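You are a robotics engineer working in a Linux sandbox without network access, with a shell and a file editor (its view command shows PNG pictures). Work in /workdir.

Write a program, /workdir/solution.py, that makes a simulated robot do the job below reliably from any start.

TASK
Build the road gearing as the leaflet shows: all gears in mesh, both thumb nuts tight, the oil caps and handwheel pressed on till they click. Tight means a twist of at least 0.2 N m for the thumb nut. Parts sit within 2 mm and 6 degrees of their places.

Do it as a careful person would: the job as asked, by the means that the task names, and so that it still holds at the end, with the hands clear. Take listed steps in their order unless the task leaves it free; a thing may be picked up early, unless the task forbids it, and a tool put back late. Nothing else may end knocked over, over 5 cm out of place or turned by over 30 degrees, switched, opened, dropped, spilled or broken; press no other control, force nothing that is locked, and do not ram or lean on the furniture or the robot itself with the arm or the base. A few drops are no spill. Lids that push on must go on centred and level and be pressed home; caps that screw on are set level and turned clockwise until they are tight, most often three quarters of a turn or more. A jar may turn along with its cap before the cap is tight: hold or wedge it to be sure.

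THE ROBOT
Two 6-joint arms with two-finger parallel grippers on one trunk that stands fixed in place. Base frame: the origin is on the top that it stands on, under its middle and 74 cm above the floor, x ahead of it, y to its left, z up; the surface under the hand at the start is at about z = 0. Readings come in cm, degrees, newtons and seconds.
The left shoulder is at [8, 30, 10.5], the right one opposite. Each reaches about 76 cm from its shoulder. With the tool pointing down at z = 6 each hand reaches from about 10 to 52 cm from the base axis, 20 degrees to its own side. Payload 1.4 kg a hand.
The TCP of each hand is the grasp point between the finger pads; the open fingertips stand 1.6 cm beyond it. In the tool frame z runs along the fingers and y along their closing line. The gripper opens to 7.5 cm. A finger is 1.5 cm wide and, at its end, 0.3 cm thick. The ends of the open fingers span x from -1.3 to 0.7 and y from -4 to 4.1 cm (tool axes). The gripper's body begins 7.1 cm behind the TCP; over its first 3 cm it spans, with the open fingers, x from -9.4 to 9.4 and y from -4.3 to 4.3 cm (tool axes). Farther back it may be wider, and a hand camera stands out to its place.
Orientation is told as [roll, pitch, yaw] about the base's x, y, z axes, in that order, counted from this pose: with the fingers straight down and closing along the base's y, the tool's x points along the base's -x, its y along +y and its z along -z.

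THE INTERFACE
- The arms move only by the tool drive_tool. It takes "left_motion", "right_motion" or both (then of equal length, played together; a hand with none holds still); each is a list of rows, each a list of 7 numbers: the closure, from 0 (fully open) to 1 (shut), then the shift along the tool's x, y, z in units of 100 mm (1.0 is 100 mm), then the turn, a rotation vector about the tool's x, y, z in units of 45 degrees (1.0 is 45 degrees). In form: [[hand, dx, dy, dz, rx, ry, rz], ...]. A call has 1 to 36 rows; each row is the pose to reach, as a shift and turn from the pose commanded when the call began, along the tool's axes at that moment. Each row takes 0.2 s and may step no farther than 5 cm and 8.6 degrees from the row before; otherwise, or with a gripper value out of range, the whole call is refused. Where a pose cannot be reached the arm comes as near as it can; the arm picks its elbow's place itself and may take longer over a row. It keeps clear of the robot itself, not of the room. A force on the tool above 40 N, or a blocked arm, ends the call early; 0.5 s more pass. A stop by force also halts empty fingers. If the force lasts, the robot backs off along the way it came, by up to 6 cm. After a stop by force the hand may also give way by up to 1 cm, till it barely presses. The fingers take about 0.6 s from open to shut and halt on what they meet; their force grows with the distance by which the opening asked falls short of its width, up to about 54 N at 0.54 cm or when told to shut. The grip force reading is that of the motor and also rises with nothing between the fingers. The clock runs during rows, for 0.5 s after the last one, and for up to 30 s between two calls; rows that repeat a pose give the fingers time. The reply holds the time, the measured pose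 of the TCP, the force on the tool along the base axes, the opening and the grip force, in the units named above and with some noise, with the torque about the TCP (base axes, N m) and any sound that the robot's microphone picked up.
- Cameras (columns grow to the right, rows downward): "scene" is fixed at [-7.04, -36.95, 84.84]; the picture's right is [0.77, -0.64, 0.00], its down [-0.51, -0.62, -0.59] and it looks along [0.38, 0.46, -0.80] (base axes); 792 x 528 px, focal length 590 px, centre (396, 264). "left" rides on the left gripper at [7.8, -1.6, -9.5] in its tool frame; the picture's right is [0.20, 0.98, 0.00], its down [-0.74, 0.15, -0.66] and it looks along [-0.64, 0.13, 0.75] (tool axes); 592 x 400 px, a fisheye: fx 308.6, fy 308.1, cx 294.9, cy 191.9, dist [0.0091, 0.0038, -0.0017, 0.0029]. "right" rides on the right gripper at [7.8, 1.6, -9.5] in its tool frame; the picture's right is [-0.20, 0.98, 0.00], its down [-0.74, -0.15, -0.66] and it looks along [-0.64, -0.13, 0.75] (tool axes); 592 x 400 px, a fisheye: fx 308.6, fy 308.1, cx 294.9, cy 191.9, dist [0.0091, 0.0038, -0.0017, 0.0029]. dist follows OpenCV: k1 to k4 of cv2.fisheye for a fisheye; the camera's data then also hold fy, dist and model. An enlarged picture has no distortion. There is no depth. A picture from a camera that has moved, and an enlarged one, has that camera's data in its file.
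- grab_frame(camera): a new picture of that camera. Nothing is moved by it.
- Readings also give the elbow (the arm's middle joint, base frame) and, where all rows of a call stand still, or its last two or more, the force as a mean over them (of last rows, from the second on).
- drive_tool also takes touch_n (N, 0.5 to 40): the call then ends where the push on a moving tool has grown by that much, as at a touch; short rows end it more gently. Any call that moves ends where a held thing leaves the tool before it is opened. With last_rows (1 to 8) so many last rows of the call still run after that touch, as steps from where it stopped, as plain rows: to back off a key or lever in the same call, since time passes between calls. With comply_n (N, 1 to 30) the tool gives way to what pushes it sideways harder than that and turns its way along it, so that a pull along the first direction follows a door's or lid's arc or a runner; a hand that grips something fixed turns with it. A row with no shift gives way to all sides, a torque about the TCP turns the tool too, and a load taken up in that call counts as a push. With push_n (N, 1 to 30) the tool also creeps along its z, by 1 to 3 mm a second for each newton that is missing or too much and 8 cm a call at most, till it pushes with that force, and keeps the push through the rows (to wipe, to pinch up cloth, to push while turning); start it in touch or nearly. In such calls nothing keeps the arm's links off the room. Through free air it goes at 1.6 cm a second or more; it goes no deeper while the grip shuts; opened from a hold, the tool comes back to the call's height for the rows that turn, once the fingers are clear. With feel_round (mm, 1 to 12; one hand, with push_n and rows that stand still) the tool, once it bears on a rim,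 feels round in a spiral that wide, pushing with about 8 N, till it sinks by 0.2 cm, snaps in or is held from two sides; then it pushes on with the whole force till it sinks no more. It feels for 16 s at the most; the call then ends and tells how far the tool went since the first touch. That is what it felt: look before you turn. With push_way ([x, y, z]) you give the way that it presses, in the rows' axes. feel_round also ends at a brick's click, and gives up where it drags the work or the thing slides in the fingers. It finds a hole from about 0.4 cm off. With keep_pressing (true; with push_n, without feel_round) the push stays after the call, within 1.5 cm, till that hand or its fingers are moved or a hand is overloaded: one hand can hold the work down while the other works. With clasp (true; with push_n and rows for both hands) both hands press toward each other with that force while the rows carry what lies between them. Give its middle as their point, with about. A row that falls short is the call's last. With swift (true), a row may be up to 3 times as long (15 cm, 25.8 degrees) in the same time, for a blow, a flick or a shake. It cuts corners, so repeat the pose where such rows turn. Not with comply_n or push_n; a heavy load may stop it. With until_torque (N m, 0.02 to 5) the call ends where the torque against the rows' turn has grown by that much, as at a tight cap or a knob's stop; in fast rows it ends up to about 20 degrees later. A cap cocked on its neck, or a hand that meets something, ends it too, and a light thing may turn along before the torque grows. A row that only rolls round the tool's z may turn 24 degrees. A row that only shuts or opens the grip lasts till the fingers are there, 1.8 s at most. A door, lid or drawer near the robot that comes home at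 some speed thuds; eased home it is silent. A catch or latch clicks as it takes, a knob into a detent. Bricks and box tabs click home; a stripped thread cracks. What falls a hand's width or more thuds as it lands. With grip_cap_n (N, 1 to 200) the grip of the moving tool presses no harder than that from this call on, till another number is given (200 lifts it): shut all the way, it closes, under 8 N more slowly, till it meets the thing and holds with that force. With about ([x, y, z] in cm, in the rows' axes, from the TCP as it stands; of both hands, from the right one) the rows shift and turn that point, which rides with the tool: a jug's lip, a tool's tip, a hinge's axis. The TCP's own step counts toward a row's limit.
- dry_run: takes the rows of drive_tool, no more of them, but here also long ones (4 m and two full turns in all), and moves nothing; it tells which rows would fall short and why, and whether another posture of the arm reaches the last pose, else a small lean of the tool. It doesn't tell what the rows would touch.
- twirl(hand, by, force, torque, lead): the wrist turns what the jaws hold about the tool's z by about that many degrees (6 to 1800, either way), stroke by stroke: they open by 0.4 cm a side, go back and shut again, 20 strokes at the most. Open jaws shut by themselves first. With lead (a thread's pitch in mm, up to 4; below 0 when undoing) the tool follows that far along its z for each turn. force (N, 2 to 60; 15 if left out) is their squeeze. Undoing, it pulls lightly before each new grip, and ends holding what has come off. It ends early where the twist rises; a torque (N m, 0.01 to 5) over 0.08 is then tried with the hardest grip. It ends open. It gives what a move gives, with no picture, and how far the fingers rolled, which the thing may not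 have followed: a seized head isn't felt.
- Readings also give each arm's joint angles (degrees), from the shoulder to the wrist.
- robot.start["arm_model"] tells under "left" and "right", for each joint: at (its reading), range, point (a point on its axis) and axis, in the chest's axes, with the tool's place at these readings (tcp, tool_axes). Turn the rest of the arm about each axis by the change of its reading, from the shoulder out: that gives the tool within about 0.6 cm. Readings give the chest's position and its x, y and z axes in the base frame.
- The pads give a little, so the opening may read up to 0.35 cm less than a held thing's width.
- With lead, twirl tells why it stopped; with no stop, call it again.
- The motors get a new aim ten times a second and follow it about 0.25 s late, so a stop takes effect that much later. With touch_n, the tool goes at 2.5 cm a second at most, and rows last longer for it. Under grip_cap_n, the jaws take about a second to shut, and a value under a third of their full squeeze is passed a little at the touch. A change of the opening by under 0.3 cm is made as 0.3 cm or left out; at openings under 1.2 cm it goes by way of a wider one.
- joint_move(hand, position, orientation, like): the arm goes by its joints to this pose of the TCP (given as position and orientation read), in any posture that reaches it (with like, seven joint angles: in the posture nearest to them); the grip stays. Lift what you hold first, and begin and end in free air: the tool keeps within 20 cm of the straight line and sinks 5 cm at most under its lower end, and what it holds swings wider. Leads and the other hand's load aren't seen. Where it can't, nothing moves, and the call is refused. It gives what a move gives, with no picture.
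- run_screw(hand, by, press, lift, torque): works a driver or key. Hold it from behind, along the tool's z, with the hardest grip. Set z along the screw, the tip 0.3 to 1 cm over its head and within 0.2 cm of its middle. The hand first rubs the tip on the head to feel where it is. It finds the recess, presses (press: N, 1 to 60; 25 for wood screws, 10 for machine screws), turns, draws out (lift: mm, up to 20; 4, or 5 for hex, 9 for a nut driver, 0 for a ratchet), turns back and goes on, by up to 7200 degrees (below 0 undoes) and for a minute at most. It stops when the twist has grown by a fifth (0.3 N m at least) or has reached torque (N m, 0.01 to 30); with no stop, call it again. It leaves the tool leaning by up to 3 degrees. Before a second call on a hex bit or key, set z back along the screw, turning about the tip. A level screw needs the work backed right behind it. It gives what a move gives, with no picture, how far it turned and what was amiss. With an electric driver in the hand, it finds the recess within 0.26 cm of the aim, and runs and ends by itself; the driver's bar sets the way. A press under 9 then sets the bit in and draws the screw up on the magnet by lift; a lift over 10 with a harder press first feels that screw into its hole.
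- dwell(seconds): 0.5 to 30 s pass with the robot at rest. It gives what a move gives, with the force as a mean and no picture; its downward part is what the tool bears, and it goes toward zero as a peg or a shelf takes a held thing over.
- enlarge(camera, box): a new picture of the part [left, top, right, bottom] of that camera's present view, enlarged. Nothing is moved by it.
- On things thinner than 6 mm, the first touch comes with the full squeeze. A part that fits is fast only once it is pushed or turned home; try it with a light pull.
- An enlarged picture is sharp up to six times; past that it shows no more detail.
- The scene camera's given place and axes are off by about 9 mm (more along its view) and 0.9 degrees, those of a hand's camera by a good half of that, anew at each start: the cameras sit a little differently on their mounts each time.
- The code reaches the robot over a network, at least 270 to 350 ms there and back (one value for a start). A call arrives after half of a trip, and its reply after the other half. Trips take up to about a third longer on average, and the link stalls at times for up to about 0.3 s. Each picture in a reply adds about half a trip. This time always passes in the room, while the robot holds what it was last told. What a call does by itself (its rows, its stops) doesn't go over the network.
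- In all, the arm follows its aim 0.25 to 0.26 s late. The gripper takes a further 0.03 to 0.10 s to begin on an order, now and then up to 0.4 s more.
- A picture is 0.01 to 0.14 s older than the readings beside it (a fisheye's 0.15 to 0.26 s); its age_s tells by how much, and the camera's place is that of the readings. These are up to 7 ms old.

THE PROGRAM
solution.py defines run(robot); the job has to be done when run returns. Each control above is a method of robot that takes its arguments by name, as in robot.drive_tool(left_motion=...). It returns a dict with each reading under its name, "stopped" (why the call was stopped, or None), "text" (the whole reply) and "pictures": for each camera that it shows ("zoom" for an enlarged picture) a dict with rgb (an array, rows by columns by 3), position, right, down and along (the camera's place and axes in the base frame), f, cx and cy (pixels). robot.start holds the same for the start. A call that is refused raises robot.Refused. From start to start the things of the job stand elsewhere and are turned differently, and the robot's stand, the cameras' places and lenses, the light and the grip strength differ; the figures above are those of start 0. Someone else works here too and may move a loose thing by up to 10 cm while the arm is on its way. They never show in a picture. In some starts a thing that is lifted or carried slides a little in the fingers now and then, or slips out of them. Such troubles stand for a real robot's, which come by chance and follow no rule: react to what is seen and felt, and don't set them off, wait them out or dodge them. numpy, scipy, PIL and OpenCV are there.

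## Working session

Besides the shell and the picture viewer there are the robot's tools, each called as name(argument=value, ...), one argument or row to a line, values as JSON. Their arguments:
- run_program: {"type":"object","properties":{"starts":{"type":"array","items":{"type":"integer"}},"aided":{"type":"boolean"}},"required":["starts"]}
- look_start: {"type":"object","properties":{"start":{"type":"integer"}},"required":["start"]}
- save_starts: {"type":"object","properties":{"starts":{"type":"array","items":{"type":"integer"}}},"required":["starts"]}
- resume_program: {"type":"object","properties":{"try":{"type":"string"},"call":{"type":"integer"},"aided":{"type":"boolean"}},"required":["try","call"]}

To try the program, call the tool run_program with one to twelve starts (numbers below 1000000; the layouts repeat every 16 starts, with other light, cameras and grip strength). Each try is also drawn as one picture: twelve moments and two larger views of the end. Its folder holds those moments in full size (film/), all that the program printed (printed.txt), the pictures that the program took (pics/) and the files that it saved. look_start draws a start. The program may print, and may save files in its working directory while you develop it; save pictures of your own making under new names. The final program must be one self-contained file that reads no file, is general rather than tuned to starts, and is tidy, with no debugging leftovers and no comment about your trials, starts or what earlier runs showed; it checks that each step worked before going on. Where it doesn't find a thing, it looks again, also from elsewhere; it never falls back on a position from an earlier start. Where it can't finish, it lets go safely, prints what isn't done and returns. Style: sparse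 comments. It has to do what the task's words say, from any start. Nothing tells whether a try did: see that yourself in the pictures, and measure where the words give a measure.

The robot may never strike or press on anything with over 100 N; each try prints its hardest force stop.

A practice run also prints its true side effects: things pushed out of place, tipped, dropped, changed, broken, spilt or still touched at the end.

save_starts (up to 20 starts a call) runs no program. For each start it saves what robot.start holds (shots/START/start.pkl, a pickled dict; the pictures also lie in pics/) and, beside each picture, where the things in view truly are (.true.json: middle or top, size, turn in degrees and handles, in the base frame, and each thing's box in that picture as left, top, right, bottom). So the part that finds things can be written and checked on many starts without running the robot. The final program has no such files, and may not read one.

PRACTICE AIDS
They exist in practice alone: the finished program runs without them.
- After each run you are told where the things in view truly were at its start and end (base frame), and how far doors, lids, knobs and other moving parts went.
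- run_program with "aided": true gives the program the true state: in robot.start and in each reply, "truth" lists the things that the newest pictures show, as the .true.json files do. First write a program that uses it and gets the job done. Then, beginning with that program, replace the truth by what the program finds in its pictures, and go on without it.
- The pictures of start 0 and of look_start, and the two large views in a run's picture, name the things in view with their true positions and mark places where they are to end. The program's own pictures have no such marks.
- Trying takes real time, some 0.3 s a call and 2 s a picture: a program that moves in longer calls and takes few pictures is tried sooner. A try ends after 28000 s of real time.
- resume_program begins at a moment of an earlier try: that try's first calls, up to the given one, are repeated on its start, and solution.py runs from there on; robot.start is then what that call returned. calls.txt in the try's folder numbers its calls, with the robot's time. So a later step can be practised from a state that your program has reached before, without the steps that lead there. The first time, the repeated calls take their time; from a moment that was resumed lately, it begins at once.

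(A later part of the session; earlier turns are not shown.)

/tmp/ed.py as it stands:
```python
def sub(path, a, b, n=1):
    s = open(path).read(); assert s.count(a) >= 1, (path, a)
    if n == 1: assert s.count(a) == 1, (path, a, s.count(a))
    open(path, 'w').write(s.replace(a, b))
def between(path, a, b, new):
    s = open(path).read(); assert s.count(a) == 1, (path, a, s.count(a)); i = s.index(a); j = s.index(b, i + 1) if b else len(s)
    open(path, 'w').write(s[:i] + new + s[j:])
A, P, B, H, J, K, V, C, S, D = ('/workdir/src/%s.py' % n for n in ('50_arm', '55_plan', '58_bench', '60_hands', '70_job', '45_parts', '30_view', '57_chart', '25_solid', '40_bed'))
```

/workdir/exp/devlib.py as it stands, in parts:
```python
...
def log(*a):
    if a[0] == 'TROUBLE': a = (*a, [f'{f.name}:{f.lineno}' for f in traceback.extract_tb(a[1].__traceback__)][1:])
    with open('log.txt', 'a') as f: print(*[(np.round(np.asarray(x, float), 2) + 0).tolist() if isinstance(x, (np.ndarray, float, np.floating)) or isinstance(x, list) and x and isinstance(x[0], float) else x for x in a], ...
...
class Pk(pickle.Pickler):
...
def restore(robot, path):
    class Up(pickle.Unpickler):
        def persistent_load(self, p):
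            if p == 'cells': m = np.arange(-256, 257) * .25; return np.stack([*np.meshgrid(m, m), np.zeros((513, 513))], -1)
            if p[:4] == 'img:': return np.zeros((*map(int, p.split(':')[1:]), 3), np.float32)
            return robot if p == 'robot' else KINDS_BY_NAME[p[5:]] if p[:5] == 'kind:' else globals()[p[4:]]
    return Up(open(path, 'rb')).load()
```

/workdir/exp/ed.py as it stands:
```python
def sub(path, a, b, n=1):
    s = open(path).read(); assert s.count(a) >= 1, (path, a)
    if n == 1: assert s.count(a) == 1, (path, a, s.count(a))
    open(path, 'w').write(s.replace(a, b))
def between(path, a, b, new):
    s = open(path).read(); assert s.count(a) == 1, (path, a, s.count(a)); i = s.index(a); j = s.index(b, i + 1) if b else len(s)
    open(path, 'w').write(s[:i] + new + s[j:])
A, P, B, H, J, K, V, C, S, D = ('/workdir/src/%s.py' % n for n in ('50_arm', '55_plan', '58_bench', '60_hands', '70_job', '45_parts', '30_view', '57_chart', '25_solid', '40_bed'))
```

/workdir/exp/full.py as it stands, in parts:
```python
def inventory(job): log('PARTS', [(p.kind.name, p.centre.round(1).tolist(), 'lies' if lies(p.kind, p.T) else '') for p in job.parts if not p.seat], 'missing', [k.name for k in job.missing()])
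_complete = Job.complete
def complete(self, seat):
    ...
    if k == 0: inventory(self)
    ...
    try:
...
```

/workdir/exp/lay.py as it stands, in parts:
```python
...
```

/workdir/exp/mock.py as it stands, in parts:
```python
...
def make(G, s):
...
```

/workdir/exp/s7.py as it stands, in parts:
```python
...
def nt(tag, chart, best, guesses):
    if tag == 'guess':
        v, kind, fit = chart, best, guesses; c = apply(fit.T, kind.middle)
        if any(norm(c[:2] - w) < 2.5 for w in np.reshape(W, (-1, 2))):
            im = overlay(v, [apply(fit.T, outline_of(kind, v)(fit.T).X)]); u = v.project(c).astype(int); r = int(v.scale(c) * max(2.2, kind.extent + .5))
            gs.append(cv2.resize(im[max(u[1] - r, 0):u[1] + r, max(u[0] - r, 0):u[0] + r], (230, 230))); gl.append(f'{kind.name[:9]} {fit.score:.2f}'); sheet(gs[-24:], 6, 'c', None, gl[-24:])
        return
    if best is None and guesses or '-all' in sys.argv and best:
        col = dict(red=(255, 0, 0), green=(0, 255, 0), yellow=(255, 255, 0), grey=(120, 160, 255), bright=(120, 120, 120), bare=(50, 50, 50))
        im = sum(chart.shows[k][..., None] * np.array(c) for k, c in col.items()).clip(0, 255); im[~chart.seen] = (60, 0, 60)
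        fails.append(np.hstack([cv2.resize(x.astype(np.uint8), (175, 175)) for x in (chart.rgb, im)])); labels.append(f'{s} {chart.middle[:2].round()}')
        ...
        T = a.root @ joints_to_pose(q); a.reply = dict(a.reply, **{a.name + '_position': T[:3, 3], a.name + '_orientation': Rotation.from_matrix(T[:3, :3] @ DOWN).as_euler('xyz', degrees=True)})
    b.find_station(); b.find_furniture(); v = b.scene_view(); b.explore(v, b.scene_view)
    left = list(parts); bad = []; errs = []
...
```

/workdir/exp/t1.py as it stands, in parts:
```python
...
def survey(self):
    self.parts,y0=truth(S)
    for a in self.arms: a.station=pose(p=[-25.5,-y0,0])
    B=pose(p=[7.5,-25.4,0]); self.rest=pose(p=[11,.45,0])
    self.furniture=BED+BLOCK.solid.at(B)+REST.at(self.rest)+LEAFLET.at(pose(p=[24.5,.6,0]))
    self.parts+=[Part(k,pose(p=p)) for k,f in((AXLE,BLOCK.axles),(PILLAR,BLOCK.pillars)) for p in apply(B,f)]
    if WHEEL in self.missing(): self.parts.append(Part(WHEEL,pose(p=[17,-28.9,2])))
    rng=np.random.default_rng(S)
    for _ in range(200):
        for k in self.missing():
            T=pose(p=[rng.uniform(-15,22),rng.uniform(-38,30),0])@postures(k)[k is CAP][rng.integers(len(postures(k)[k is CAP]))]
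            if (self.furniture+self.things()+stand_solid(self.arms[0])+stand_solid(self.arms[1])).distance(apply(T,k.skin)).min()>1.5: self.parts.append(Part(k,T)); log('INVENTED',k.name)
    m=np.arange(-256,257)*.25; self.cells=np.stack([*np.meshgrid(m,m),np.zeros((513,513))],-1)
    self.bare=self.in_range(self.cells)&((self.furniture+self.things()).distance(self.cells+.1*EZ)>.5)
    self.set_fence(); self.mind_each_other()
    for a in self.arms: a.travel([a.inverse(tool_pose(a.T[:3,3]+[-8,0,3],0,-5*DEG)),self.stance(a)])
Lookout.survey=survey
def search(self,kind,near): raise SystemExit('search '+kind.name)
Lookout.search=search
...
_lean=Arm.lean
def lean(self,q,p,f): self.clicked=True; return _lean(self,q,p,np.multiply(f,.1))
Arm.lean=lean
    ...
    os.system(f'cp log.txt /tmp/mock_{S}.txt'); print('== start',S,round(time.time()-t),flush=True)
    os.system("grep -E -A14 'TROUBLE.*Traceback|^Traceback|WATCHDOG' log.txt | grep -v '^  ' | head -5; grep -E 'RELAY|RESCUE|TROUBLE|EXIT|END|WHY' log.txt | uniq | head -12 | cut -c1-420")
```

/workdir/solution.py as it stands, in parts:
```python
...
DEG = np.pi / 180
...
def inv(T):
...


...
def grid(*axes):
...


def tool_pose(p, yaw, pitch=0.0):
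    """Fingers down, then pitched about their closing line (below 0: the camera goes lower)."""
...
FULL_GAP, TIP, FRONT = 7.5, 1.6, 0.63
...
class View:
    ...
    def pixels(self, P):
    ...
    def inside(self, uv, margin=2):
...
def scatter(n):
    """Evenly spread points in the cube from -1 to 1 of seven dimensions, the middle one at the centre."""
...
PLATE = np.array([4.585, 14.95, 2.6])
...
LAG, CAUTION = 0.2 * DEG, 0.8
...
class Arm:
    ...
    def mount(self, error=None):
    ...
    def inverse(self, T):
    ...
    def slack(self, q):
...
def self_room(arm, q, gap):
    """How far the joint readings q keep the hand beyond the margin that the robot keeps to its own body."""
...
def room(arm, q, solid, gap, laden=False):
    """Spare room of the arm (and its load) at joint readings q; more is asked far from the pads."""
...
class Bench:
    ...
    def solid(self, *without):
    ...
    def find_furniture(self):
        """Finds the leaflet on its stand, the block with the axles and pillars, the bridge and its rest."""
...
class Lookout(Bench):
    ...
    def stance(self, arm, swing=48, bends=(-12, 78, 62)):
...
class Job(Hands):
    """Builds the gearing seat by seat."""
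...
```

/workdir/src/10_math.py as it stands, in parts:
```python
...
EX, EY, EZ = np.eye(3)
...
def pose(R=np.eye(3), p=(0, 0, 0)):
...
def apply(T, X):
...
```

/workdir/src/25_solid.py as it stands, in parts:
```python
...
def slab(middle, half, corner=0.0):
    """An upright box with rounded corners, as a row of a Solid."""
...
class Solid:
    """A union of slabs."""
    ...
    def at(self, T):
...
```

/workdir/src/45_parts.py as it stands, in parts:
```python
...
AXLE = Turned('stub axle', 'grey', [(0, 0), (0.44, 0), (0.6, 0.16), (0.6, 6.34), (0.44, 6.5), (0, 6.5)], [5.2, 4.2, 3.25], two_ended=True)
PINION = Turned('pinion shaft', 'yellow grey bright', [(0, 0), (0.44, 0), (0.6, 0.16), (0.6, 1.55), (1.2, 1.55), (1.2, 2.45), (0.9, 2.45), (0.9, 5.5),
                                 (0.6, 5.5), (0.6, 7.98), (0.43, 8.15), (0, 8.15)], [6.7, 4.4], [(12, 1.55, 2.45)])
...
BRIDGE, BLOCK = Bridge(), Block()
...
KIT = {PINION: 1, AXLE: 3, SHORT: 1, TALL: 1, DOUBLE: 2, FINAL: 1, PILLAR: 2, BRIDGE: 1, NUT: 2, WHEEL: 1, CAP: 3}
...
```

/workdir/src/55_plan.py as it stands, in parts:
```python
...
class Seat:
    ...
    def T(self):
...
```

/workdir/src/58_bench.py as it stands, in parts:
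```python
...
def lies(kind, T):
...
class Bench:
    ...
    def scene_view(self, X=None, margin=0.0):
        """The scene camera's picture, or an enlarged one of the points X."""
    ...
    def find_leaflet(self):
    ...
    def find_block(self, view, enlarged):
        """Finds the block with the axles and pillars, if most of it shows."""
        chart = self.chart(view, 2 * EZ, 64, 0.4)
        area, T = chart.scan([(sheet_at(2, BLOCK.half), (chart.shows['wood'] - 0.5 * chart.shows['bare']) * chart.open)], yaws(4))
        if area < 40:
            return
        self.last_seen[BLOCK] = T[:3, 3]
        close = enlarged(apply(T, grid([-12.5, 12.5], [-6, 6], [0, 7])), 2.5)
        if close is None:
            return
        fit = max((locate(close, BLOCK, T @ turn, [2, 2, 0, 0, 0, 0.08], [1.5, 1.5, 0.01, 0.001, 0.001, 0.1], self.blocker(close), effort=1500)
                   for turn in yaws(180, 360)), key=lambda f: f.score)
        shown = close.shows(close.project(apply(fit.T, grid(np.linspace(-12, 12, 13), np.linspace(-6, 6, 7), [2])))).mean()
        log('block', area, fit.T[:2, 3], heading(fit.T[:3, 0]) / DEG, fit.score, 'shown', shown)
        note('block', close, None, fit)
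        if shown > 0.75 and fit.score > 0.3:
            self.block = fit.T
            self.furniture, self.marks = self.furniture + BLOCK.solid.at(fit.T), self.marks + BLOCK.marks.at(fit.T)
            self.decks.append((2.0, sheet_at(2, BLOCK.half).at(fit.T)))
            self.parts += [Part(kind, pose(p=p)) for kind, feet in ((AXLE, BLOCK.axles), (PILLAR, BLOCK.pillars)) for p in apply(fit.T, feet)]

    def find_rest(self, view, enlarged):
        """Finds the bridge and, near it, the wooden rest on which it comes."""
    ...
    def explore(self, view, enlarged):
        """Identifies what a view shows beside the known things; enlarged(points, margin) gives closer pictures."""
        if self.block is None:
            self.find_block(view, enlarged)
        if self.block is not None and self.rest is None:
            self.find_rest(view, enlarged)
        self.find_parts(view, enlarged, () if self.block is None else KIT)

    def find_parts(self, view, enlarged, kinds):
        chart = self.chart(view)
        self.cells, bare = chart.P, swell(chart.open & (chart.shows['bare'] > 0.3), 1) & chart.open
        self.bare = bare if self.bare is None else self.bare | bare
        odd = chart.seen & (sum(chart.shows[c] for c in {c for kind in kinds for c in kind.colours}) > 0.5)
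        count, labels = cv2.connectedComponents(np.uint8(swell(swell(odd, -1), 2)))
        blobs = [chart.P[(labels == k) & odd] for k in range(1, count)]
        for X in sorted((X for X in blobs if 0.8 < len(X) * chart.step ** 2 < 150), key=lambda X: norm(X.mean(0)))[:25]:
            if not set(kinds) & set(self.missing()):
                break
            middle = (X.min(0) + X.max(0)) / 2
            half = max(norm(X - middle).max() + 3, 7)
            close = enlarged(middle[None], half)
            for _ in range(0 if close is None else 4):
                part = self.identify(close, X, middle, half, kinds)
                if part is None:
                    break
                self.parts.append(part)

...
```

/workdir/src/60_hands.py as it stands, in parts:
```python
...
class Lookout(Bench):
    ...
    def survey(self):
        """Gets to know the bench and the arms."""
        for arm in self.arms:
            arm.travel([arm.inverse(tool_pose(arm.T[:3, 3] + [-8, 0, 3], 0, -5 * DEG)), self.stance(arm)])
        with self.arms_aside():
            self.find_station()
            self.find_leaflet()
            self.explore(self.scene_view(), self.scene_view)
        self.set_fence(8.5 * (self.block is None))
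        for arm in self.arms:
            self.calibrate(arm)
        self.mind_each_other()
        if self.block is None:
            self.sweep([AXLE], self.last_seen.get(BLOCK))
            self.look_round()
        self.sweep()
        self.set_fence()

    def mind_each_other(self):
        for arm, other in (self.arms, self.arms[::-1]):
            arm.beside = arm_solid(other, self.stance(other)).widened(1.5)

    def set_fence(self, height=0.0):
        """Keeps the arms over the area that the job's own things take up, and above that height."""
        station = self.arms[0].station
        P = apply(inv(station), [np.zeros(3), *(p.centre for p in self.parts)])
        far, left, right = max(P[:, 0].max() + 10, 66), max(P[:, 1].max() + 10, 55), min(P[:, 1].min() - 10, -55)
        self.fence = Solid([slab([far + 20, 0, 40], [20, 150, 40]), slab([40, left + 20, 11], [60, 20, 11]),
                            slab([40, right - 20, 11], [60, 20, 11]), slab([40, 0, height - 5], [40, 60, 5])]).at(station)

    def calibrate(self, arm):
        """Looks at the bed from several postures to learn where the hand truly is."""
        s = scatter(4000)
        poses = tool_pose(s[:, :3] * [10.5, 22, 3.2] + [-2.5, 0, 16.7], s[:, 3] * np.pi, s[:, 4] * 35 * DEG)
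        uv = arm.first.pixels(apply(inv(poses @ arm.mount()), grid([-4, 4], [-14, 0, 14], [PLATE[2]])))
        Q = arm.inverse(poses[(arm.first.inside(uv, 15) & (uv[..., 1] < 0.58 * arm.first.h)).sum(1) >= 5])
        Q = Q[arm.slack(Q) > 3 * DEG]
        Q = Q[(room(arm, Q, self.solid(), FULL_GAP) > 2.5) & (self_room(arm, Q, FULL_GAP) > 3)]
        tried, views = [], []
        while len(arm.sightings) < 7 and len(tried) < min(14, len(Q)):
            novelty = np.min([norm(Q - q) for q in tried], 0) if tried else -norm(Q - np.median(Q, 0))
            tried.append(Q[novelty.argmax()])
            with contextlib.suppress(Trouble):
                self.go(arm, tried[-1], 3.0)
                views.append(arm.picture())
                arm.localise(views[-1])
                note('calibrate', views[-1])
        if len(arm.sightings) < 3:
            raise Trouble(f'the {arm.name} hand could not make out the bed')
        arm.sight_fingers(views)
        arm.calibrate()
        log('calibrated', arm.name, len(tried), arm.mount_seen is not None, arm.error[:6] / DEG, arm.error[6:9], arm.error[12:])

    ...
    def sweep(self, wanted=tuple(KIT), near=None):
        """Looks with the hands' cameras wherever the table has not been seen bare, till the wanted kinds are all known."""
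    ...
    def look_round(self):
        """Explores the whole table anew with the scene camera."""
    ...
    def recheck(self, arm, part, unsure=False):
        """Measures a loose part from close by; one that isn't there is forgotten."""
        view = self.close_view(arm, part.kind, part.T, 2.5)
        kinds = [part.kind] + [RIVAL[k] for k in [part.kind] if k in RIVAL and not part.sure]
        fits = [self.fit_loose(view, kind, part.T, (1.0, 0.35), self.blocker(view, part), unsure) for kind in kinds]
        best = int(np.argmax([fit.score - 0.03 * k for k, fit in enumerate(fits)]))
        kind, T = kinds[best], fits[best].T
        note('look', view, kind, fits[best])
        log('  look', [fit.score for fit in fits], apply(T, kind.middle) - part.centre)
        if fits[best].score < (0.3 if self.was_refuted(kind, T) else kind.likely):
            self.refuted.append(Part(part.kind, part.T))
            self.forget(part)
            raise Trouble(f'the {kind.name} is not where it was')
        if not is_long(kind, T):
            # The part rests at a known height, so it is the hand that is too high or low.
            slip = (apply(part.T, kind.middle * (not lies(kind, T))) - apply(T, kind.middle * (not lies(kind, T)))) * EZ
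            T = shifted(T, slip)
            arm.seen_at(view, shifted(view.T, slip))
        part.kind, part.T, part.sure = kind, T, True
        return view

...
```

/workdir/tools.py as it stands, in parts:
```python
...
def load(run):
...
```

```bash
cd /workdir && ./py - <<'EOF'
from ed import *
sub(H, "slip = (apply(part.T, kind.middle * (not lies(kind, T))) - apply(T, kind.middle * (not lies(kind, T)))) * EZ", "slip = (part.T - T)[2, 3] * EZ")
between(H, "        self.set_fence(8.5 * (self.block is None))", "    def mind_each_other(self):", '''        self.set_fence(PINION.height)
        for arm in self.arms:
            self.calibrate(arm)
        self.mind_each_other()
        for _ in range(3):
            if self.block is None:
                self.search(AXLE)
        self.look_round()
        self.set_fence(PINION.height)
        self.sweep()
        self.set_fence()

''')
sub(B, "self.last_seen[BLOCK] = T[:3, 3]", "self.last_seen[AXLE] = T[:3, 3]")
between(B, '''        """Identifies what a view shows beside the known things; enlarged''', "    def find_parts(", '''        """Identifies what a view shows beside the known things, at first only the block; enlarged(points, margin) gives closer pictures."""
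        kinds = () if self.block is None else KIT
        if self.block is None:
            self.find_block(view, enlarged)
        elif self.rest is None:
            self.find_rest(view, enlarged)
        self.find_parts(view, enlarged, kinds)

''')
sub('exp/s7.py', "b.find_furniture(); v = b.scene_view(); b.explore(v, b.scene_view)", "b.find_leaflet(); v = b.scene_view(); b.explore(v, b.scene_view); b.explore(v, b.scene_view)\n    if b.block is None: print('NO BLOCK'); continue")
sub('exp/s7.py', "    if tag == 'guess':", "    if tag == 'block': return\n    if tag == 'guess':")
sub('exp/t1.py', "def search(self,kind,near)", "def search(self,kind)")
sub('exp/t1.py', "B=pose(p=[7.5,-25.4,0]);", "B=self.block=pose(p=[7.5,-25.4,0]);")
sub('exp/t1.py', "def lean(self,q,p,f): self.clicked=True; return _lean(self,q,p,np.multiply(f,.1))", "def lean(self,q,p,f): self.clicked=max(f)>3; return _lean(self,q,p,np.multiply(f,.1 if max(f)>3 else .7))")
sub('exp/devlib.py', "    return Up(open(path, 'rb')).load()", "    job = Up(open(path, 'rb')).load()\n    for a in job.arms: a.__dict__.setdefault('caution', CAUTION)\n    job.__dict__.setdefault('refuted', []); job.__dict__.setdefault('block', np.eye(4))\n    return job")
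EOF
./mk exp/full.py; (timeout 550 ./py exp/s7.py > /tmp/s7.txt 2>&1 &) ; timeout 550 ./py exp/t1.py 0 1 2 3 4 5 6 7 8 9 10 11 12 13 14 15 2>&1 | cut -c1-200; cat /tmp/s7.txt | cut -c1-300
```

```text
== start 0 17
WHY oil cap [-8.8, -20.15, 0.9] axis [-0.73, -0.68, 0.0] takes [('left', [-90, -84]), ('right', [66, 72, 78, 84])] puts [('left', [-78, -72, -66, -60, -54, -48, -42, -36, -30, -24, -18, -12, -6, 0, 6,
TROUBLE there is no way to take the oil cap  ['advance:2185']
EXIT search oil cap
== start 1 15
WHY oil cap [-0.8, -39.25, 0.9] axis [0.77, -0.64, 0.0] takes [('right', [-90, -84, -78, -72, -66, -60, -54])] puts [('left', [-78, -72, -66, -60, -54, -48, -42, -36, -30, -24, -18, -12, -6, 0, 6, 12,
TROUBLE there is no way to take the oil cap  ['advance:2185']
EXIT search oil cap
== start 2 18
WHY oil cap [8.9, -38.25, 0.9] axis [0.42, 0.91, 0.0] takes [('right', [-90, -84, -78, -72, -66, 84, 90])] puts [('left', [-78, -72, -66, -60, -54, -48, -42, -36, -30, -24, -18, -12, -6, 0, 6, 12, 18,
WHY oil cap [24.1, -23.65, 0.9] axis [1.0, 0.07, 0.0] takes [] puts [('left', [-78, -72, -66, -60, -54, -48, -42, -36, -30, -24, -18, -12, -6, 0, 6, 12, 18, 24, 30, 36, 42, 48, 54, 60, 66, 72, 78]), (
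TROUBLE there is no way to take the oil cap  ['advance:2185']
WHY oil cap [24.1, -23.65, 0.9] axis [1.0, 0.07, 0.0] takes [] puts [('left', [-78, -72, -66, -60, -54, -48, -42, -36, -30, -24, -18, -12, -6, 0, 6, 12, 18, 24, 30, 36, 42, 48, 54, 60, 66, 72, 78]), (
TROUBLE there is no way to take the oil cap  ['advance:2185']
EXIT search oil cap
== start 3 17
WHY oil cap [-11.83, -21.9, 0.85] axis [0.5, 0.87, 0.0] takes [('left', [66, 72, 78, 84, 90]), ('right', [-90, -84, -78, -72])] puts [('left', [-78, -72, -66, -60, -54, -48, -42, -36, -30, -24, -18, -
TROUBLE there is no way to take the oil cap  ['advance:2185']
EXIT search oil cap
== start 4 28
WHY oil cap [8.5, -16.55, 0.9] axis [1.0, 0.05, 0.0] takes [('right', [-84, -78, -72])] puts [('left', [-78, -72, -66, -60, -54, -48, -42, -36, -30, -24, -18, -12, -6, 0, 6, 12, 18, 24, 30, 36, 42, 48
WHY oil cap [-12.2, -29.05, 0.9] axis [0.98, -0.17, 0.0] takes [] puts [('left', [-78, -72, -66, -60, -54, -48, -42, -36, -30, -24, -18, -12, -6, 0, 6, 12, 18, 24, 30, 36, 42, 48]), ('right', [-78, -7
WHY oil cap [19.89, -3.23, 0.85] axis [0.77, -0.64, 0.0] takes [('right', [84, 90])] puts [('left', [-78, -72, -66, -60, -54, -48, -42, -36, -30, -24, -18, -12, -6, 0, 6, 12, 18, 24, 30, 36, 42, 48]),
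TROUBLE there is no way to take the oil cap  ['advance:2185']
WHY oil cap [-12.2, -29.05, 0.9] axis [0.98, -0.17, 0.0] takes [] puts [('left', [-78, -72, -66, -60, -54, -48, -42, -36, -30, -24, -18, -12, -6, 0, 6, 12, 18, 24, 30, 36, 42, 48]), ('right', [-78, -7
WHY oil cap [19.89, -3.23, 0.85] axis [0.77, -0.64, 0.0] takes [('right', [84, 90])] puts [('left', [-78, -72, -66, -60, -54, -48, -42, -36, -30, -24, -18, -12, -6, 0, 6, 12, 18, 24, 30, 36, 42, 48]),
TROUBLE there is no way to take the oil cap  ['advance:2185']
WHY oil cap [19.89, -3.23, 0.85] axis [0.77, -0.64, 0.0] takes [('right', [84, 90])] puts [('left', [-78, -72, -66, -60, -54, -48, -42, -36, -30, -24, -18, -12, -6, 0, 6, 12, 18, 24, 30, 36, 42, 48]),
TROUBLE there is no way to take the oil cap  ['advance:2185']
EXIT search oil cap
== start 5 20
WHY oil cap [-7.1, 6.65, 0.9] axis [1.0, -0.05, 0.0] takes [] puts [('left', [-78, -72, -66, -60, -54, -48, -42, -36, -30, -24, -18, -12, -6, 0, 6, 12, 18, 24, 30, 36, 42, 48, 54]), ('right', [-78, -7
TROUBLE there is no way to take the oil cap  ['advance:2185']
EXIT search oil cap
== start 6 11
WHY bearing bridge [8.91, 4.93, 1.25] axis [-0.01, -0.06, 1.0] takes [('left', [-30, -24, -18, -12, -6, 0, 6, 12, 18, 24, 30]), ('right', [-18, -12, -6, 0, 6])] puts [('left', [-30, -24, -18, -12, -6,
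WHY bearing bridge [8.92, 4.91, 1.25] axis [-0.01, -0.06, 1.0] takes [('left', [-30, -24, -18, -12, -6, 0, 6, 12, 18, 24, 30]), ('right', [-18, -12, -6, 0, 6])] puts [('left', [-30, -24, -18, -12, -6,
TROUBLE there is no way to take the bearing bridge  ['advance:2185']
WHY bearing bridge [8.92, 4.91, 1.25] axis [-0.01, -0.06, 1.0] takes [('left', [-30, -24, -18, -12, -6, 0, 6, 12, 18, 24, 30]), ('right', [-18, -12, -6, 0, 6])] puts [('left', [-30, -24, -18, -12, -6,
TROUBLE there is no way to take the bearing bridge  ['advance:2185']
EXIT search bearing bridge
== start 7 22
WHY oil cap [18.1, -2.25, 0.9] axis [0.9, -0.44, 0.0] takes [('left', [-90])] puts [('left', [-78, -72, -66, -60, -54, -48, -42, -36, -30, -24, -18, -12, -6, 0, 6, 12, 18, 24, 30, 36, 42, 48, 54, 60, 
WHY oil cap [17.4, -9.45, 0.8] axis [0.91, -0.41, 0.0] takes [('right', [84, 90])] puts [('left', [-78, -72, -66, -60, -54, -48, -42, -36, -30, -24, -18, -12, -6, 0, 6, 12, 18, 24, 30, 36, 42, 48, 54,
TROUBLE there is no way to take the oil cap  ['advance:2185']
WHY oil cap [17.4, -9.45, 0.8] axis [0.91, -0.41, 0.0] takes [('right', [84, 90])] puts [('left', [-78, -72, -66, -60, -54, -48, -42, -36, -30, -24, -18, -12, -6, 0, 6, 12, 18, 24, 30, 36, 42, 48, 54,
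TROUBLE there is no way to take the oil cap  ['advance:2185']
EXIT search oil cap
== start 8 25
WHY oil cap [7.9, -18.15, 0.9] axis [-0.59, -0.81, 0.0] takes [] puts [('left', [-78, -72, -66, -60, -54, -48, -42, -36, -30, -24, -18, -12, -6, 0, 6, 12, 18, 24, 30, 36, 42, 48, 54, 60, 66, 72, 78]),
WHY oil cap [17.6, -37.75, 0.9] axis [0.28, -0.96, 0.0] takes [('right', [-90, -84, -78, -72, -66, -60, -54, 60, 66, 72, 78, 84, 90])] puts [('left', [-78, -72, -66, -60, -54, -48, -42, -36, -30, -24,
WHY oil cap [-2.9, 29.13, 0.85] axis [0.5, 0.87, 0.0] takes [('left', [-90, -84, -78, -72])] puts [('left', [-78, -72, -66, -60, -54, -48, -42, -36, -30, -24, -18, -12, -6, 0, 6, 12, 18, 24, 30, 36, 4
TROUBLE there is no way to take the oil cap  ['advance:2185']
WHY oil cap [17.6, -37.75, 0.9] axis [0.28, -0.96, 0.0] takes [('right', [-90, -84, -78, -72, -66, -60, -54, 60, 66, 72, 78, 84, 90])] puts [('left', [-78, -72, -66, -60, -54, -48, -42, -36, -30, -24,
WHY oil cap [-2.9, 29.13, 0.85] axis [0.5, 0.87, 0.0] takes [('left', [-90, -84, -78, -72])] puts [('left', [-78, -72, -66, -60, -54, -48, -42, -36, -30, -24, -18, -12, -6, 0, 6, 12, 18, 24, 30, 36, 4
TROUBLE there is no way to take the oil cap  ['advance:2185']
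WHY oil cap [-2.9, 29.13, 0.85] axis [0.5, 0.87, 0.0] takes [('left', [-90, -84, -78, -72])] puts [('left', [-78, -72, -66, -60, -54, -48, -42, -36, -30, -24, -18, -12, -6, 0, 6, 12, 18, 24, 30, 36, 4
TROUBLE there is no way to take the oil cap  ['advance:2185']
EXIT search oil cap
== start 9 32
WHY oil cap [15.7, -10.15, 0.9] axis [-0.98, -0.17, 0.0] takes [('right', [78, 84, 90])] puts [('left', [-78, -72, -66, -60, -54, -48, -42, -36, -30, -24, -18, -12, -6, 0, 6, 12, 18, 24, 30, 36, 42, 4
WHY oil cap [-6.8, -11.95, 0.9] axis [1.0, -0.07, 0.0] takes [] puts [('left', [-78, -72, -66, -60, -54, -48, -42, -36, -30, -24, -18, -12, -6, 0, 6, 12, 18, 24, 30, 36, 42, 48]), ('right', [-78, -72,
WHY oil cap [18.87, 20.51, 0.85] axis [-0.5, -0.87, 0.0] takes [('left', [-90, -84, -78, -72, -66, -60, 54, 60, 66, 72, 78, 84, 90])] puts [('left', [-78, -72, -66, -60, -54, -48, -42, -36, -30, -24, 
TROUBLE there is no way to take the oil cap  ['advance:2185']
WHY oil cap [-6.8, -11.95, 0.9] axis [1.0, -0.07, 0.0] takes [] puts [('left', [-78, -72, -66, -60, -54, -48, -42, -36, -30, -24, -18, -12, -6, 0, 6, 12, 18, 24, 30, 36, 42, 48]), ('right', [-78, -72,
WHY oil cap [18.87, 20.51, 0.85] axis [-0.5, -0.87, 0.0] takes [('left', [-90, -84, -78, -72, -66, -60, 54, 60, 66, 72, 78, 84, 90])] puts [('left', [-78, -72, -66, -60, -54, -48, -42, -36, -30, -24, 
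TROUBLE there is no way to take the oil cap  ['advance:2185']
WHY oil cap [18.87, 20.51, 0.85] axis [-0.5, -0.87, 0.0] takes [('left', [-90, -84, -78, -72, -66, -60, 54, 60, 66, 72, 78, 84, 90])] puts [('left', [-78, -72, -66, -60, -54, -48, -42, -36, -30, -24, 
TROUBLE there is no way to take the oil cap  ['advance:2185']
EXIT search oil cap
== start 10 17
WHY oil cap [3.2, -17.85, 0.9] axis [-0.96, 0.28, 0.0] takes [] puts [('left', [-78, -72, -66, -60, -54, -48, -42, -36, -30, -24, -18, -12, -6, 0, 6, 12, 18, 24, 30, 36, 42, 48, 54]), ('right', [-78, 
TROUBLE there is no way to take the oil cap  ['advance:2185']
EXIT search oil cap
== start 11 10
WHY bearing bridge [8.99, -2.78, 1.2] axis [-0.01, 0.06, 1.0] takes [('left', [-30, -24, -18, -12, -6, 0, 6]), ('right', [-30, -24, -18, -12, -6, 0, 6, 12, 18, 24, 30])] puts [('left', [-30, -24, -18,
TROUBLE there is no way to take the bearing bridge  ['advance:2185']
EXIT search bearing bridge
== start 12 24
RELAY bearing bridge 0.0 left cost 6.26 from [15.5, -4.04, 0.4] to [11.0, 0.45, 1.2] slant [6.0, 6.0] t 422.2
WHY oil cap [15.0, -34.85, 0.9] axis [0.78, 0.63, 0.0] takes [('right', [-90, -84, -78])] puts [('left', [-78, -72, -66, -60, -54, -48, -42, -36, -30, -24, -18, -12, -6, 0, 6, 12, 18, 24, 30, 36, 42, 
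WHY oil cap [-8.37, -14.21, 0.85] axis [0.5, 0.87, 0.0] takes [('left', [90])] puts [('left', [-78, -72, -66, -60, -54, -48, -42, -36, -30, -24, -18, -12, -6, 0, 6, 12, 18, 24, 30, 36, 42, 48, 54, 60,
TROUBLE there is no way to take the oil cap  ['advance:2185']
WHY oil cap [-8.37, -14.21, 0.85] axis [0.5, 0.87, 0.0] takes [('left', [90])] puts [('left', [-78, -72, -66, -60, -54, -48, -42, -36, -30, -24, -18, -12, -6, 0, 6, 12, 18, 24, 30, 36, 42, 48, 54, 60,
TROUBLE there is no way to take the oil cap  ['advance:2185']
EXIT search oil cap
== start 13 19
WHY oil cap [-7.2, -29.55, 0.8] axis [0.98, 0.21, 0.0] takes [] puts [('left', [-78, -72, -66, -60, -54, -48, -42, -36, -30, -24, -18, -12, -6, 0, 6, 12, 18, 24, 30, 36, 42, 48, 54, 60, 66, 72, 78]), 
WHY oil cap [17.0, 20.16, 0.85] axis [0.94, 0.34, 0.0] takes [('left', [-90, -84])] puts [('left', [-78, -72, -66, -60, -54, -48, -42, -36, -30, -24, -18, -12, -6, 0, 6, 12, 18, 24, 30, 36, 42, 48, 54
TROUBLE there is no way to take the oil cap  ['advance:2185']
WHY oil cap [17.0, 20.16, 0.85] axis [0.94, 0.34, 0.0] takes [('left', [-90, -84])] puts [('left', [-78, -72, -66, -60, -54, -48, -42, -36, -30, -24, -18, -12, -6, 0, 6, 12, 18, 24, 30, 36, 42, 48, 54
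TROUBLE there is no way to take the oil cap  ['advance:2185']
EXIT search oil cap
== start 14 11
WHY short spacer [3.4, -18.15, 0.5] axis [0.0, 0.0, 1.0] takes [] puts [('left', [-60, -54, -48, -42, -36, -30, -24, -18, -12, -6, 0, 6, 12, 18, 24, 30, 36, 42]), ('right', [-60, -54, -48, -42, -36, -
TROUBLE there is no way to take the short spacer  ['advance:2185']
EXIT search short spacer
== start 15 10
WHY bearing bridge [8.17, 2.49, 1.05] axis [0.0, 0.04, 1.0] takes [('left', [-30, -24, -18, -12, -6, 0, 6, 12]), ('right', [-30, -24, -18, -12, -6, 0, 6])] puts [('left', [-30, -24, -18, -12, -6, 0]),
TROUBLE there is no way to take the bearing bridge  ['advance:2185']
EXIT search bearing bridge
== start 0
block 161.0800018310547 [7.55, -25.44] 0.02 0.76 shown 1.0
rest 2.3499999046325684 [30.91, 22.39] 90.0
  err [0.1  0.24] ['bearing bridge off [-0.05  0.04  0.02] z-axis [0.03 0.   1.  ]'] not found [] missing [] zooms 16 s 6
== start 1
block 174.83999633789062 [7.51, -25.42] -0.05 0.78 shown 1.0
rest 28.770000457763672 [10.85, 0.13] 0.0
  err [0.09 0.8 ] ['bearing bridge off [-0.05  0.11  0.79] z-axis [0.04 0.04 1.  ]'] not found [] missing [] zooms 16 s 6
== start 2
block 184.77999877929688 [7.53, -25.45] -0.07 0.76 shown 1.0
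rest 0.46000000834465027 [10.73, 0.31] 0.0
  err [0.07 0.16] ['bearing bridge off [-0.11  0.09  0.09] z-axis [0.04 0.   1.  ]'] not found [] missing [] zooms 16 s 6
== start 3
block 199.38999938964844 [7.55, -25.42] 0.03 0.79 shown 1.0
rest 0.6499999761581421 [10.75, 0.23] 0.0
  err [0.09 0.19] ['bearing bridge off [-0.1   0.08  0.08] z-axis [0.02 0.   1.  ]'] not found [('double gear', array([-11.,  30.,   2.]))] missing ['double gear'] zooms 18 s 7
== start 4
block 104.31999969482422 [7.49, -25.44] 0.09 0.74 shown 1.0
rest 6.260000228881836 [11.02, 14.52] 33.0
  err [0.07 0.33] ['bearing bridge off [-0.1   0.15  0.04] z-axis [ 0.03 -0.    1.  ]'] not found [] missing [] zooms 17 s 6
== start 5
block 98.56999969482422 [7.52, -25.43] -0.1 0.64 shown 0.91
rest 0.5299999713897705 [11.0, 0.04] 0.0
  err [0.08 0.31] ['bearing bridge off [-0.09 -0.02  0.08] z-axis [ 0.02 -0.01  1.  ]'] not found [('thumb nut', array([-20., -15.,   1.])), ('oil cap', array([-10., -18.,   1.]))] missing ['thumb nut', 'oil cap'] zooms 19 s 7
== start 6
block 105.75 [7.52, -25.41] 0.11 0.73 shown 1.0
rest 23.639999389648438 [10.94, 0.2] 0.0
  err [0.1  0.93] ['bearing bridge off [-0.13 -0.11  0.91] z-axis [ 0.02 -0.06  1.  ]', 'pinion shaft off [0.01 0.05 0.12] z-axis [-0.94 -0.29 -0.19]'] not found [('oil cap', array([  9., -17.,   1.]))] missing ['oil cap'] zooms 17 s 6
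== start 7
block 183.17999267578125 [7.53, -25.4] -0.04 0.74 shown 1.0
rest 0.6200000047683716 [-2.13, -20.82] 60.0
  err [0.11 0.29] ['bearing bridge off [-0.11  0.02  0.06] z-axis [0.01 0.   1.  ]'] not found [('pinion shaft', array([ -5., -39.,   4.]))] missing ['pinion shaft'] zooms 14 s 7
== start 10
block 136.33999633789062 [7.5, -25.04] 0.15 0.75 shown 1.0
rest 34.70000076293945 [11.06, 0.57] 0.0
  err [0.46 0.69] ['bearing bridge off [-0.23  0.34  0.55] z-axis [ 0.44 -0.04  0.9 ]', 'handwheel off [ 0.    0.52 -0.03] z-axis [-0.  0.  1.]'] not found [('pinion shaft', array([-14.,  -4.,   4.])), ('tall spacer', array([ 13., -18.,   1.])), ('double gear', array([-15.,   6.,   2.])), ('oil cap'
== start 11
block 101.97000122070312 [7.5, -25.41] 0.13 0.71 shown 1.0
rest 22.139999389648438 [10.99, 0.12] 0.0
  err [0.09 0.93] ['bearing bridge off [-0.09  0.31  0.87] z-axis [0.05 0.06 1.  ]', 'pinion shaft off [-0.01  0.    0.04] z-axis [-0.14  0.97 -0.21]'] not found [('oil cap', array([-12., -32.,   1.]))] missing ['oil cap'] zooms 15 s 7
== start 14
block 100.73999786376953 [7.53, -25.42] 0.05 0.73 shown 1.0
rest 1.5800000429153442 [-1.44, 20.87] 120.0
  err [0.11 0.24] ['bearing bridge off [-0.1   0.2   0.09] z-axis [ 0.03 -0.    1.  ]', 'pinion shaft off [ 0.07 -0.06  0.09] z-axis [-0.98  0.03 -0.19]', 'EXTRA short spacer [ 12.8 -18.1   0.5]'] not found [('short spacer', array([  3., -18.,   0.]))] missing ['oil cap'] zooms 18 s 7
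== start 15
block 72.58000183105469 [7.52, -25.42] 0.11 0.69 shown 1.0
rest 27.389999389648438 [10.96, 0.21] 0.0
  err [0.09 0.76] ['bearing bridge off [-0.06  0.13  0.75] z-axis [0.05 0.06 1.  ]', 'WRONG short spacer for oil cap', 'pinion shaft off [ 0.14 -0.22 -0.35] z-axis [ 0.06 -0.9   0.43]'] not found [] missing ['oil cap'] zooms 16 s 7
```

```bash
cd /workdir && ./py - <<'EOF'
from ed import *
between(H, "        self.fence = Solid([slab([far + 20", "    def calibrate(", '''        walls = [slab([far + 20, 0, 40], [20, 150, 40]), slab([40, left + 20, 11], [60, 20, 11]), slab([40, right - 20, 11], [60, 20, 11])]
        self.fence = Solid(walls + [slab([40, 0, 0], [40, 60, height])] * (height > 0)).at(station)

''')
sub('exp/t1.py', "grep -E 'RELAY|RESCUE|TROUBLE|EXIT|END|WHY' log.txt | uniq | head -12 | cut -c1-420", "echo relays $(grep -c RELAY log.txt); grep -E 'RESCUE|TROUBLE|EXIT|END|WHY' log.txt | uniq | head -5 | cut -c1-160")
EOF
./mk exp/full.py; (timeout 550 ./py exp/t1.py 0 1 2 3 4 5 6 7 > /tmp/m1.txt 2>&1 &) ; timeout 550 ./py exp/t1.py 8 9 10 11 12 13 14 15 2>&1 | tr '\n' ' ' | sed 's/==/\n==/g'; sleep 5; cat /tmp/m1.txt | tr '\n' ' ' | sed 's/==/\n==/g'
```

```text
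== start 8 21 relays 3 RESCUE 0.0 oil cap opening 3.0 width 1.7 END ALL DONE t 1478.6 calls 626 
== start 9 19 relays 2 RESCUE 0.0 oil cap opening 2.4 width 1.7 END ALL DONE t 1428.8 calls 606 
== start 10 20 relays 1 RESCUE 0.3 oil cap opening 2.2 width 1.7 END ALL DONE t 1375.9 calls 589 
== start 11 18 relays 3 RESCUE 0.0 oil cap opening 2.4 width 1.7 END ALL DONE t 1455.2 calls 622 
== start 12 18 relays 3 END ALL DONE t 1437.6 calls 624 
== start 13 19 relays 3 RESCUE 0.0 oil cap opening 2.6 width 1.7 END ALL DONE t 1459.6 calls 624 
== start 14 19 relays 3 RESCUE 0.0 short spacer opening 2.8 width 2 RESCUE 0.0 oil cap opening 3.0 width 1.7 END ALL DONE t 1454.6 calls 620 
== start 15 16 relays 2 END ALL DONE t 1452.1 calls 615 
== start 0 16 relays 1 END ALL DONE t 1372.8 calls 596 
== start 1 15 relays 1 END ALL DONE t 1404.7 calls 595 
== start 2 17 relays 2 RESCUE 0.0 oil cap opening 2.8 width 2.19 END ALL DONE t 1401.4 calls 598 
== start 3 15 relays 1 END ALL DONE t 1363.8 calls 586 
== start 4 19 relays 3 RESCUE 0.0 oil cap opening 2.4 width 1.7 END ALL DONE t 1473.1 calls 629 
== start 5 19 relays 1 RESCUE 0.0 oil cap opening 2.4 width 1.7 END ALL DONE t 1373.2 calls 584 
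== start 6 21 relays 4 RESCUE 0.0 oil cap opening 2.4 width 1.7 END ALL DONE t 1551.2 calls 648 
== start 7 17 relays 2 END ALL DONE t 1415.0 calls 610 
```

```bash
cd /workdir && cat > exp/q1.py <<'EOF'
import sys,os; from mock import make
os.chdir('/tmp'); G=globals(); exec(compile(open('/workdir/solution.py').read(),'/workdir/solution.py','exec'),G)
for S,y0 in ((0,9.4),(4,-.6)):
    j=Job(make(G,S))
    for a in j.arms: a.station=pose(p=[-25.5,-y0,0])
    for h in (0,8.15):
        j.set_fence(h)
        for arm in j.arms:
            s = scatter(4000)
            poses = tool_pose(s[:, :3] * [10.5, 22, 3.2] + [-2.5, 0, 16.7], s[:, 3] * np.pi, s[:, 4] * 35 * DEG)
            uv = arm.first.pixels(apply(inv(poses @ arm.mount()), grid([-4, 4], [-14, 0, 14], [PLATE[2]])))
            Q = arm.inverse(poses[(arm.first.inside(uv, 15) & (uv[..., 1] < 0.58 * arm.first.h)).sum(1) >= 5])
            Q = Q[arm.slack(Q) > 3 * DEG]
            Q = Q[(room(arm, Q, j.solid(), FULL_GAP) > 2.5) & (self_room(arm, Q, FULL_GAP) > 3)]
            print(S,h,arm.name,len(Q),(Q.std(0)/DEG).round(), 'stance room', room(arm,j.stance(arm)[None],j.solid(),7.5))
EOF
./py exp/q1.py
```

```text
0 0 left 168 [24. 16. 14.  7. 14. 60.] stance room [3.5]
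0 0 right 151 [12. 14. 15. 10. 12. 49.] stance room [3.5]
0 8.15 left 168 [24. 16. 14.  7. 14. 60.] stance room [3.5]
0 8.15 right 151 [12. 14. 15. 10. 12. 49.] stance room [3.5]
4 0 left 181 [17. 16. 14.  8. 13. 54.] stance room [3.5]
4 0 right 179 [17. 17. 15.  8. 12. 55.] stance room [3.5]
4 8.15 left 181 [17. 16. 14.  8. 13. 54.] stance room [3.5]
4 8.15 right 179 [17. 17. 15.  8. 12. 55.] stance room [3.5]
```

```bash
cd /workdir && cp -r src bak/src_c
```

```text
(no output)
```

run_program(
  starts=[0,7,6,10],
)

```text
start 0: the program ran to its end; ended at 23 s after 11 calls; force stops 0; side effects: none; picture: runs/020_start0/film.png
truly, at the start (base frame, cm): stub axle middle [34.5, -11.8, 3.7], turned -90.0 degrees; stub axle middle [34.5, -16.0, 3.7], turned -90.0 degrees; stub axle middle [34.5, -20.2, 3.7], turned -90.0 degrees; pinion shaft middle [55.7, -19.8, 4.1], turned 64.0 degrees; short spacer middle [32.8, -2.9, 0.5], turned 36.0 degrees; tall spacer middle [40.0, 39.3, 1.0], turned -167.0 degrees; double gear middle [22.1, 37.8, 1.6], turned 169.0 degrees; double gear middle [33.8, 31.3, 1.6], turned -95.0 degrees; final drive gear middle [44.0, 24.8, 1.1], turned -85.0 degrees; bearing bridge middle [36.5, 9.4, 1.9], turned -90.0 degrees; pillar middle [28.5, -12.5, 4.6], turned -90.0 degrees; pillar middle [28.5, -19.5, 4.6], turned -90.0 degrees; thumb nut middle [45.6, 12.7, 0.7], turned 88.0 degrees; thumb nut middle [42.0, 2.5, 0.7], turned -104.0 degrees; oil cap middle [16.7, -10.7, 0.9], turned -137.0 degrees; oil cap middle [12.7, -21.2, 0.9], turned 28.0 degrees
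truly, at the end (base frame, cm): stub axle middle [34.5, -11.8, 3.7], turned -90.0 degrees; stub axle middle [34.5, -16.0, 3.7], turned -90.0 degrees; stub axle middle [34.5, -20.2, 3.7], turned -90.0 degrees; pinion shaft middle [55.7, -19.8, 4.1], turned 64.0 degrees; short spacer middle [32.8, -2.9, 0.5], turned 36.0 degrees; tall spacer middle [40.0, 39.3, 1.0], turned -167.0 degrees; double gear middle [22.1, 37.8, 1.6], turned 169.0 degrees; double gear middle [33.8, 31.3, 1.6], turned -95.0 degrees; final drive gear middle [44.0, 24.8, 1.1], turned -85.0 degrees; bearing bridge middle [36.5, 9.4, 1.9], turned -90.0 degrees; pillar middle [28.5, -12.5, 4.6], turned -90.0 degrees; pillar middle [28.5, -19.5, 4.6], turned -90.0 degrees; thumb nut middle [45.6, 12.7, 0.7], turned 88.0 degrees; thumb nut middle [42.0, 2.5, 0.7], turned -104.0 degrees; oil cap middle [16.7, -10.7, 0.9], turned -137.0 degrees; oil cap middle [17.6, -21.3, 0.9], turned 46.0 degrees

start 7: the program ran to its end; ended at 23 s after 11 calls; force stops 0; side effects: none; picture: runs/020_start7/film.png
truly, at the start (base frame, cm): stub axle middle [34.5, -11.8, 3.7], turned -90.0 degrees; stub axle middle [34.5, -16.0, 3.7], turned -90.0 degrees; stub axle middle [34.5, -20.2, 3.7], turned -90.0 degrees; pinion shaft middle [20.7, -29.1, 4.1], turned 114.0 degrees; short spacer middle [45.1, -1.6, 0.5], turned -45.0 degrees; tall spacer middle [27.4, 28.4, 1.0], turned 154.0 degrees; double gear middle [20.5, 40.9, 1.6], turned -89.0 degrees; double gear middle [31.3, 38.7, 1.6], turned -123.0 degrees; final drive gear middle [44.9, 30.2, 1.1], turned -80.0 degrees; bearing bridge middle [36.5, 9.4, 1.9], turned -90.0 degrees; pillar middle [28.5, -12.5, 4.6], turned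 -90.0 degrees; pillar middle [28.5, -19.5, 4.6], turned -90.0 degrees; thumb nut middle [46.1, 13.8, 0.7], turned 121.0 degrees; thumb nut middle [40.5, -0.7, 0.7], turned 80.0 degrees; oil cap middle [43.6, 7.2, 0.9], turned -26.0 degrees; oil cap middle [42.9, 0.0, 0.8], turned -24.0 degrees
truly, at the end (base frame, cm): stub axle middle [34.5, -11.8, 3.7], turned -90.0 degrees; stub axle middle [34.5, -16.0, 3.7], turned -90.0 degrees; stub axle middle [34.5, -20.2, 3.7], turned -90.0 degrees; pinion shaft middle [20.7, -29.1, 4.1], turned 114.0 degrees; short spacer middle [45.1, -1.6, 0.5], turned -45.0 degrees; tall spacer middle [27.4, 28.4, 1.0], turned 154.0 degrees; double gear middle [20.5, 40.9, 1.6], turned -89.0 degrees; double gear middle [31.3, 38.7, 1.6], turned -123.0 degrees; final drive gear middle [44.9, 30.2, 1.1], turned -80.0 degrees; bearing bridge middle [36.5, 9.4, 1.9], turned -90.0 degrees; pillar middle [28.5, -12.5, 4.6], turned -90.0 degrees; pillar middle [28.5, -19.5, 4.6], turned -90.0 degrees; thumb nut middle [46.1, 13.8, 0.7], turned 121.0 degrees; thumb nut middle [40.5, -0.7, 0.7], turned 80.0 degrees; oil cap middle [43.6, 7.2, 0.9], turned -26.0 degrees; oil cap middle [42.9, 0.0, 0.8], turned -24.0 degrees

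start 6: the program did not end by itself; ended at 22 s after 11 calls; force stops 0; side effects: none; picture: runs/020_start6/film.png
truly, at the start (base frame, cm): stub axle middle [34.5, -21.8, 3.7], turned -90.0 degrees; stub axle middle [34.5, -26.0, 3.7], turned -90.0 degrees; stub axle middle [34.5, -30.2, 3.7], turned -90.0 degrees; pinion shaft middle [11.6, -14.7, 1.3], turned 71.0 degrees; short spacer middle [43.5, 4.1, 0.5], turned -10.0 degrees; tall spacer middle [15.7, -10.2, 1.0], turned -113.0 degrees; double gear middle [20.1, 29.1, 1.6], turned 71.0 degrees; double gear middle [30.8, 33.4, 1.6], turned -10.0 degrees; final drive gear middle [42.4, 24.6, 1.1], turned -100.0 degrees; bearing bridge middle [34.5, 4.3, 1.6], turned 81.0 degrees; pillar middle [28.5, -22.5, 4.6], turned -90.0 degrees; pillar middle [28.5, -29.5, 4.6], turned -90.0 degrees; thumb nut middle [7.1, 7.0, 0.7], turned 60.0 degrees; thumb nut middle [45.9, -6.0, 0.7], turned -87.0 degrees; oil cap middle [34.9, -17.5, 0.9], turned -152.0 degrees; oil cap middle [53.5, -24.6, 0.9], turned -14.0 degrees
truly, at the end (base frame, cm): stub axle middle [34.5, -21.8, 3.7], turned -90.0 degrees; stub axle middle [34.5, -26.0, 3.7], turned -90.0 degrees; stub axle middle [34.5, -30.2, 3.7], turned -90.0 degrees; pinion shaft middle [11.6, -14.7, 1.3], turned 71.0 degrees; short spacer middle [43.5, 4.1, 0.5], turned -10.0 degrees; tall spacer middle [15.7, -10.2, 1.0], turned -113.0 degrees; double gear middle [20.1, 29.1, 1.6], turned 71.0 degrees; double gear middle [30.8, 33.4, 1.6], turned -10.0 degrees; final drive gear middle [42.4, 24.6, 1.1], turned -100.0 degrees; bearing bridge middle [34.5, 4.3, 1.6], turned 81.0 degrees; pillar middle [28.5, -22.5, 4.6],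 turned -90.0 degrees; pillar middle [28.5, -29.5, 4.6], turned -90.0 degrees; thumb nut middle [7.1, 7.0, 0.7], turned 60.0 degrees; thumb nut middle [45.9, -6.0, 0.7], turned -87.0 degrees; oil cap middle [34.9, -17.5, 0.9], turned -152.0 degrees; oil cap middle [53.5, -24.6, 0.9], turned -14.0 degrees

start 10: the program ran to its end; ended at 18 s after 11 calls; force stops 0; side effects: none; picture: runs/020_start10/film.png
truly, at the start (base frame, cm): stub axle middle [34.5, -11.8, 3.7], turned -90.0 degrees; stub axle middle [34.5, -16.0, 3.7], turned -90.0 degrees; stub axle middle [34.5, -20.2, 3.7], turned -90.0 degrees; pinion shaft middle [11.3, 5.8, 4.1], turned -82.0 degrees; short spacer middle [42.9, 7.8, 0.5], turned 126.0 degrees; tall spacer middle [38.4, -8.1, 1.0], turned -52.0 degrees; double gear middle [34.3, 37.8, 1.6], turned 131.0 degrees; double gear middle [10.2, 15.2, 1.6], turned 111.0 degrees; final drive gear middle [44.2, 26.1, 1.1], turned -83.0 degrees; bearing bridge middle [44.9, 6.1, 1.2], turned -96.0 degrees; pillar middle [28.5, -12.5, 4.6], turned -90.0 degrees; pillar middle [28.5, -19.5, 4.6], turned -90.0 degrees; thumb nut middle [54.2, -17.7, 0.7], turned -78.0 degrees; oil cap middle [34.1, -7.0, 0.9], turned -79.0 degrees; oil cap middle [28.7, -8.4, 0.9], turned 164.0 degrees; handwheel middle [40.1, -18.2, 2.9], turned -105.0 degrees
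truly, at the end (base frame, cm): stub axle middle [34.5, -11.8, 3.7], turned -90.0 degrees; stub axle middle [34.5, -16.0, 3.7], turned -90.0 degrees; stub axle middle [34.5, -20.2, 3.7], turned -90.0 degrees; short spacer middle [42.9, 7.8, 0.5], turned 126.0 degrees; tall spacer middle [38.4, -8.1, 1.0], turned -52.0 degrees; double gear middle [34.3, 37.8, 1.6], turned 131.0 degrees; final drive gear middle [44.2, 26.1, 1.1], turned -83.0 degrees; bearing bridge middle [44.9, 6.1, 1.2], turned -96.0 degrees; pillar middle [28.5, -12.5, 4.6], turned -90.0 degrees; pillar middle [28.5, -19.5, 4.6], turned -90.0 degrees; thumb nut middle [17.0, -3.3, 0.7], turned -110.0 degrees; thumb nut middle [54.2, -17.7, 0.7], turned -78.0 degrees; oil cap middle [34.1, -7.0, 0.9], turned -79.0 degrees; oil cap middle [28.7, -8.4, 0.9], turned 164.0 degrees; handwheel middle [40.1, -18.2, 2.9], turned -105.0 degrees; flywheel middle [26.5, 63.6, 6.1], turned 90.0 degrees
```

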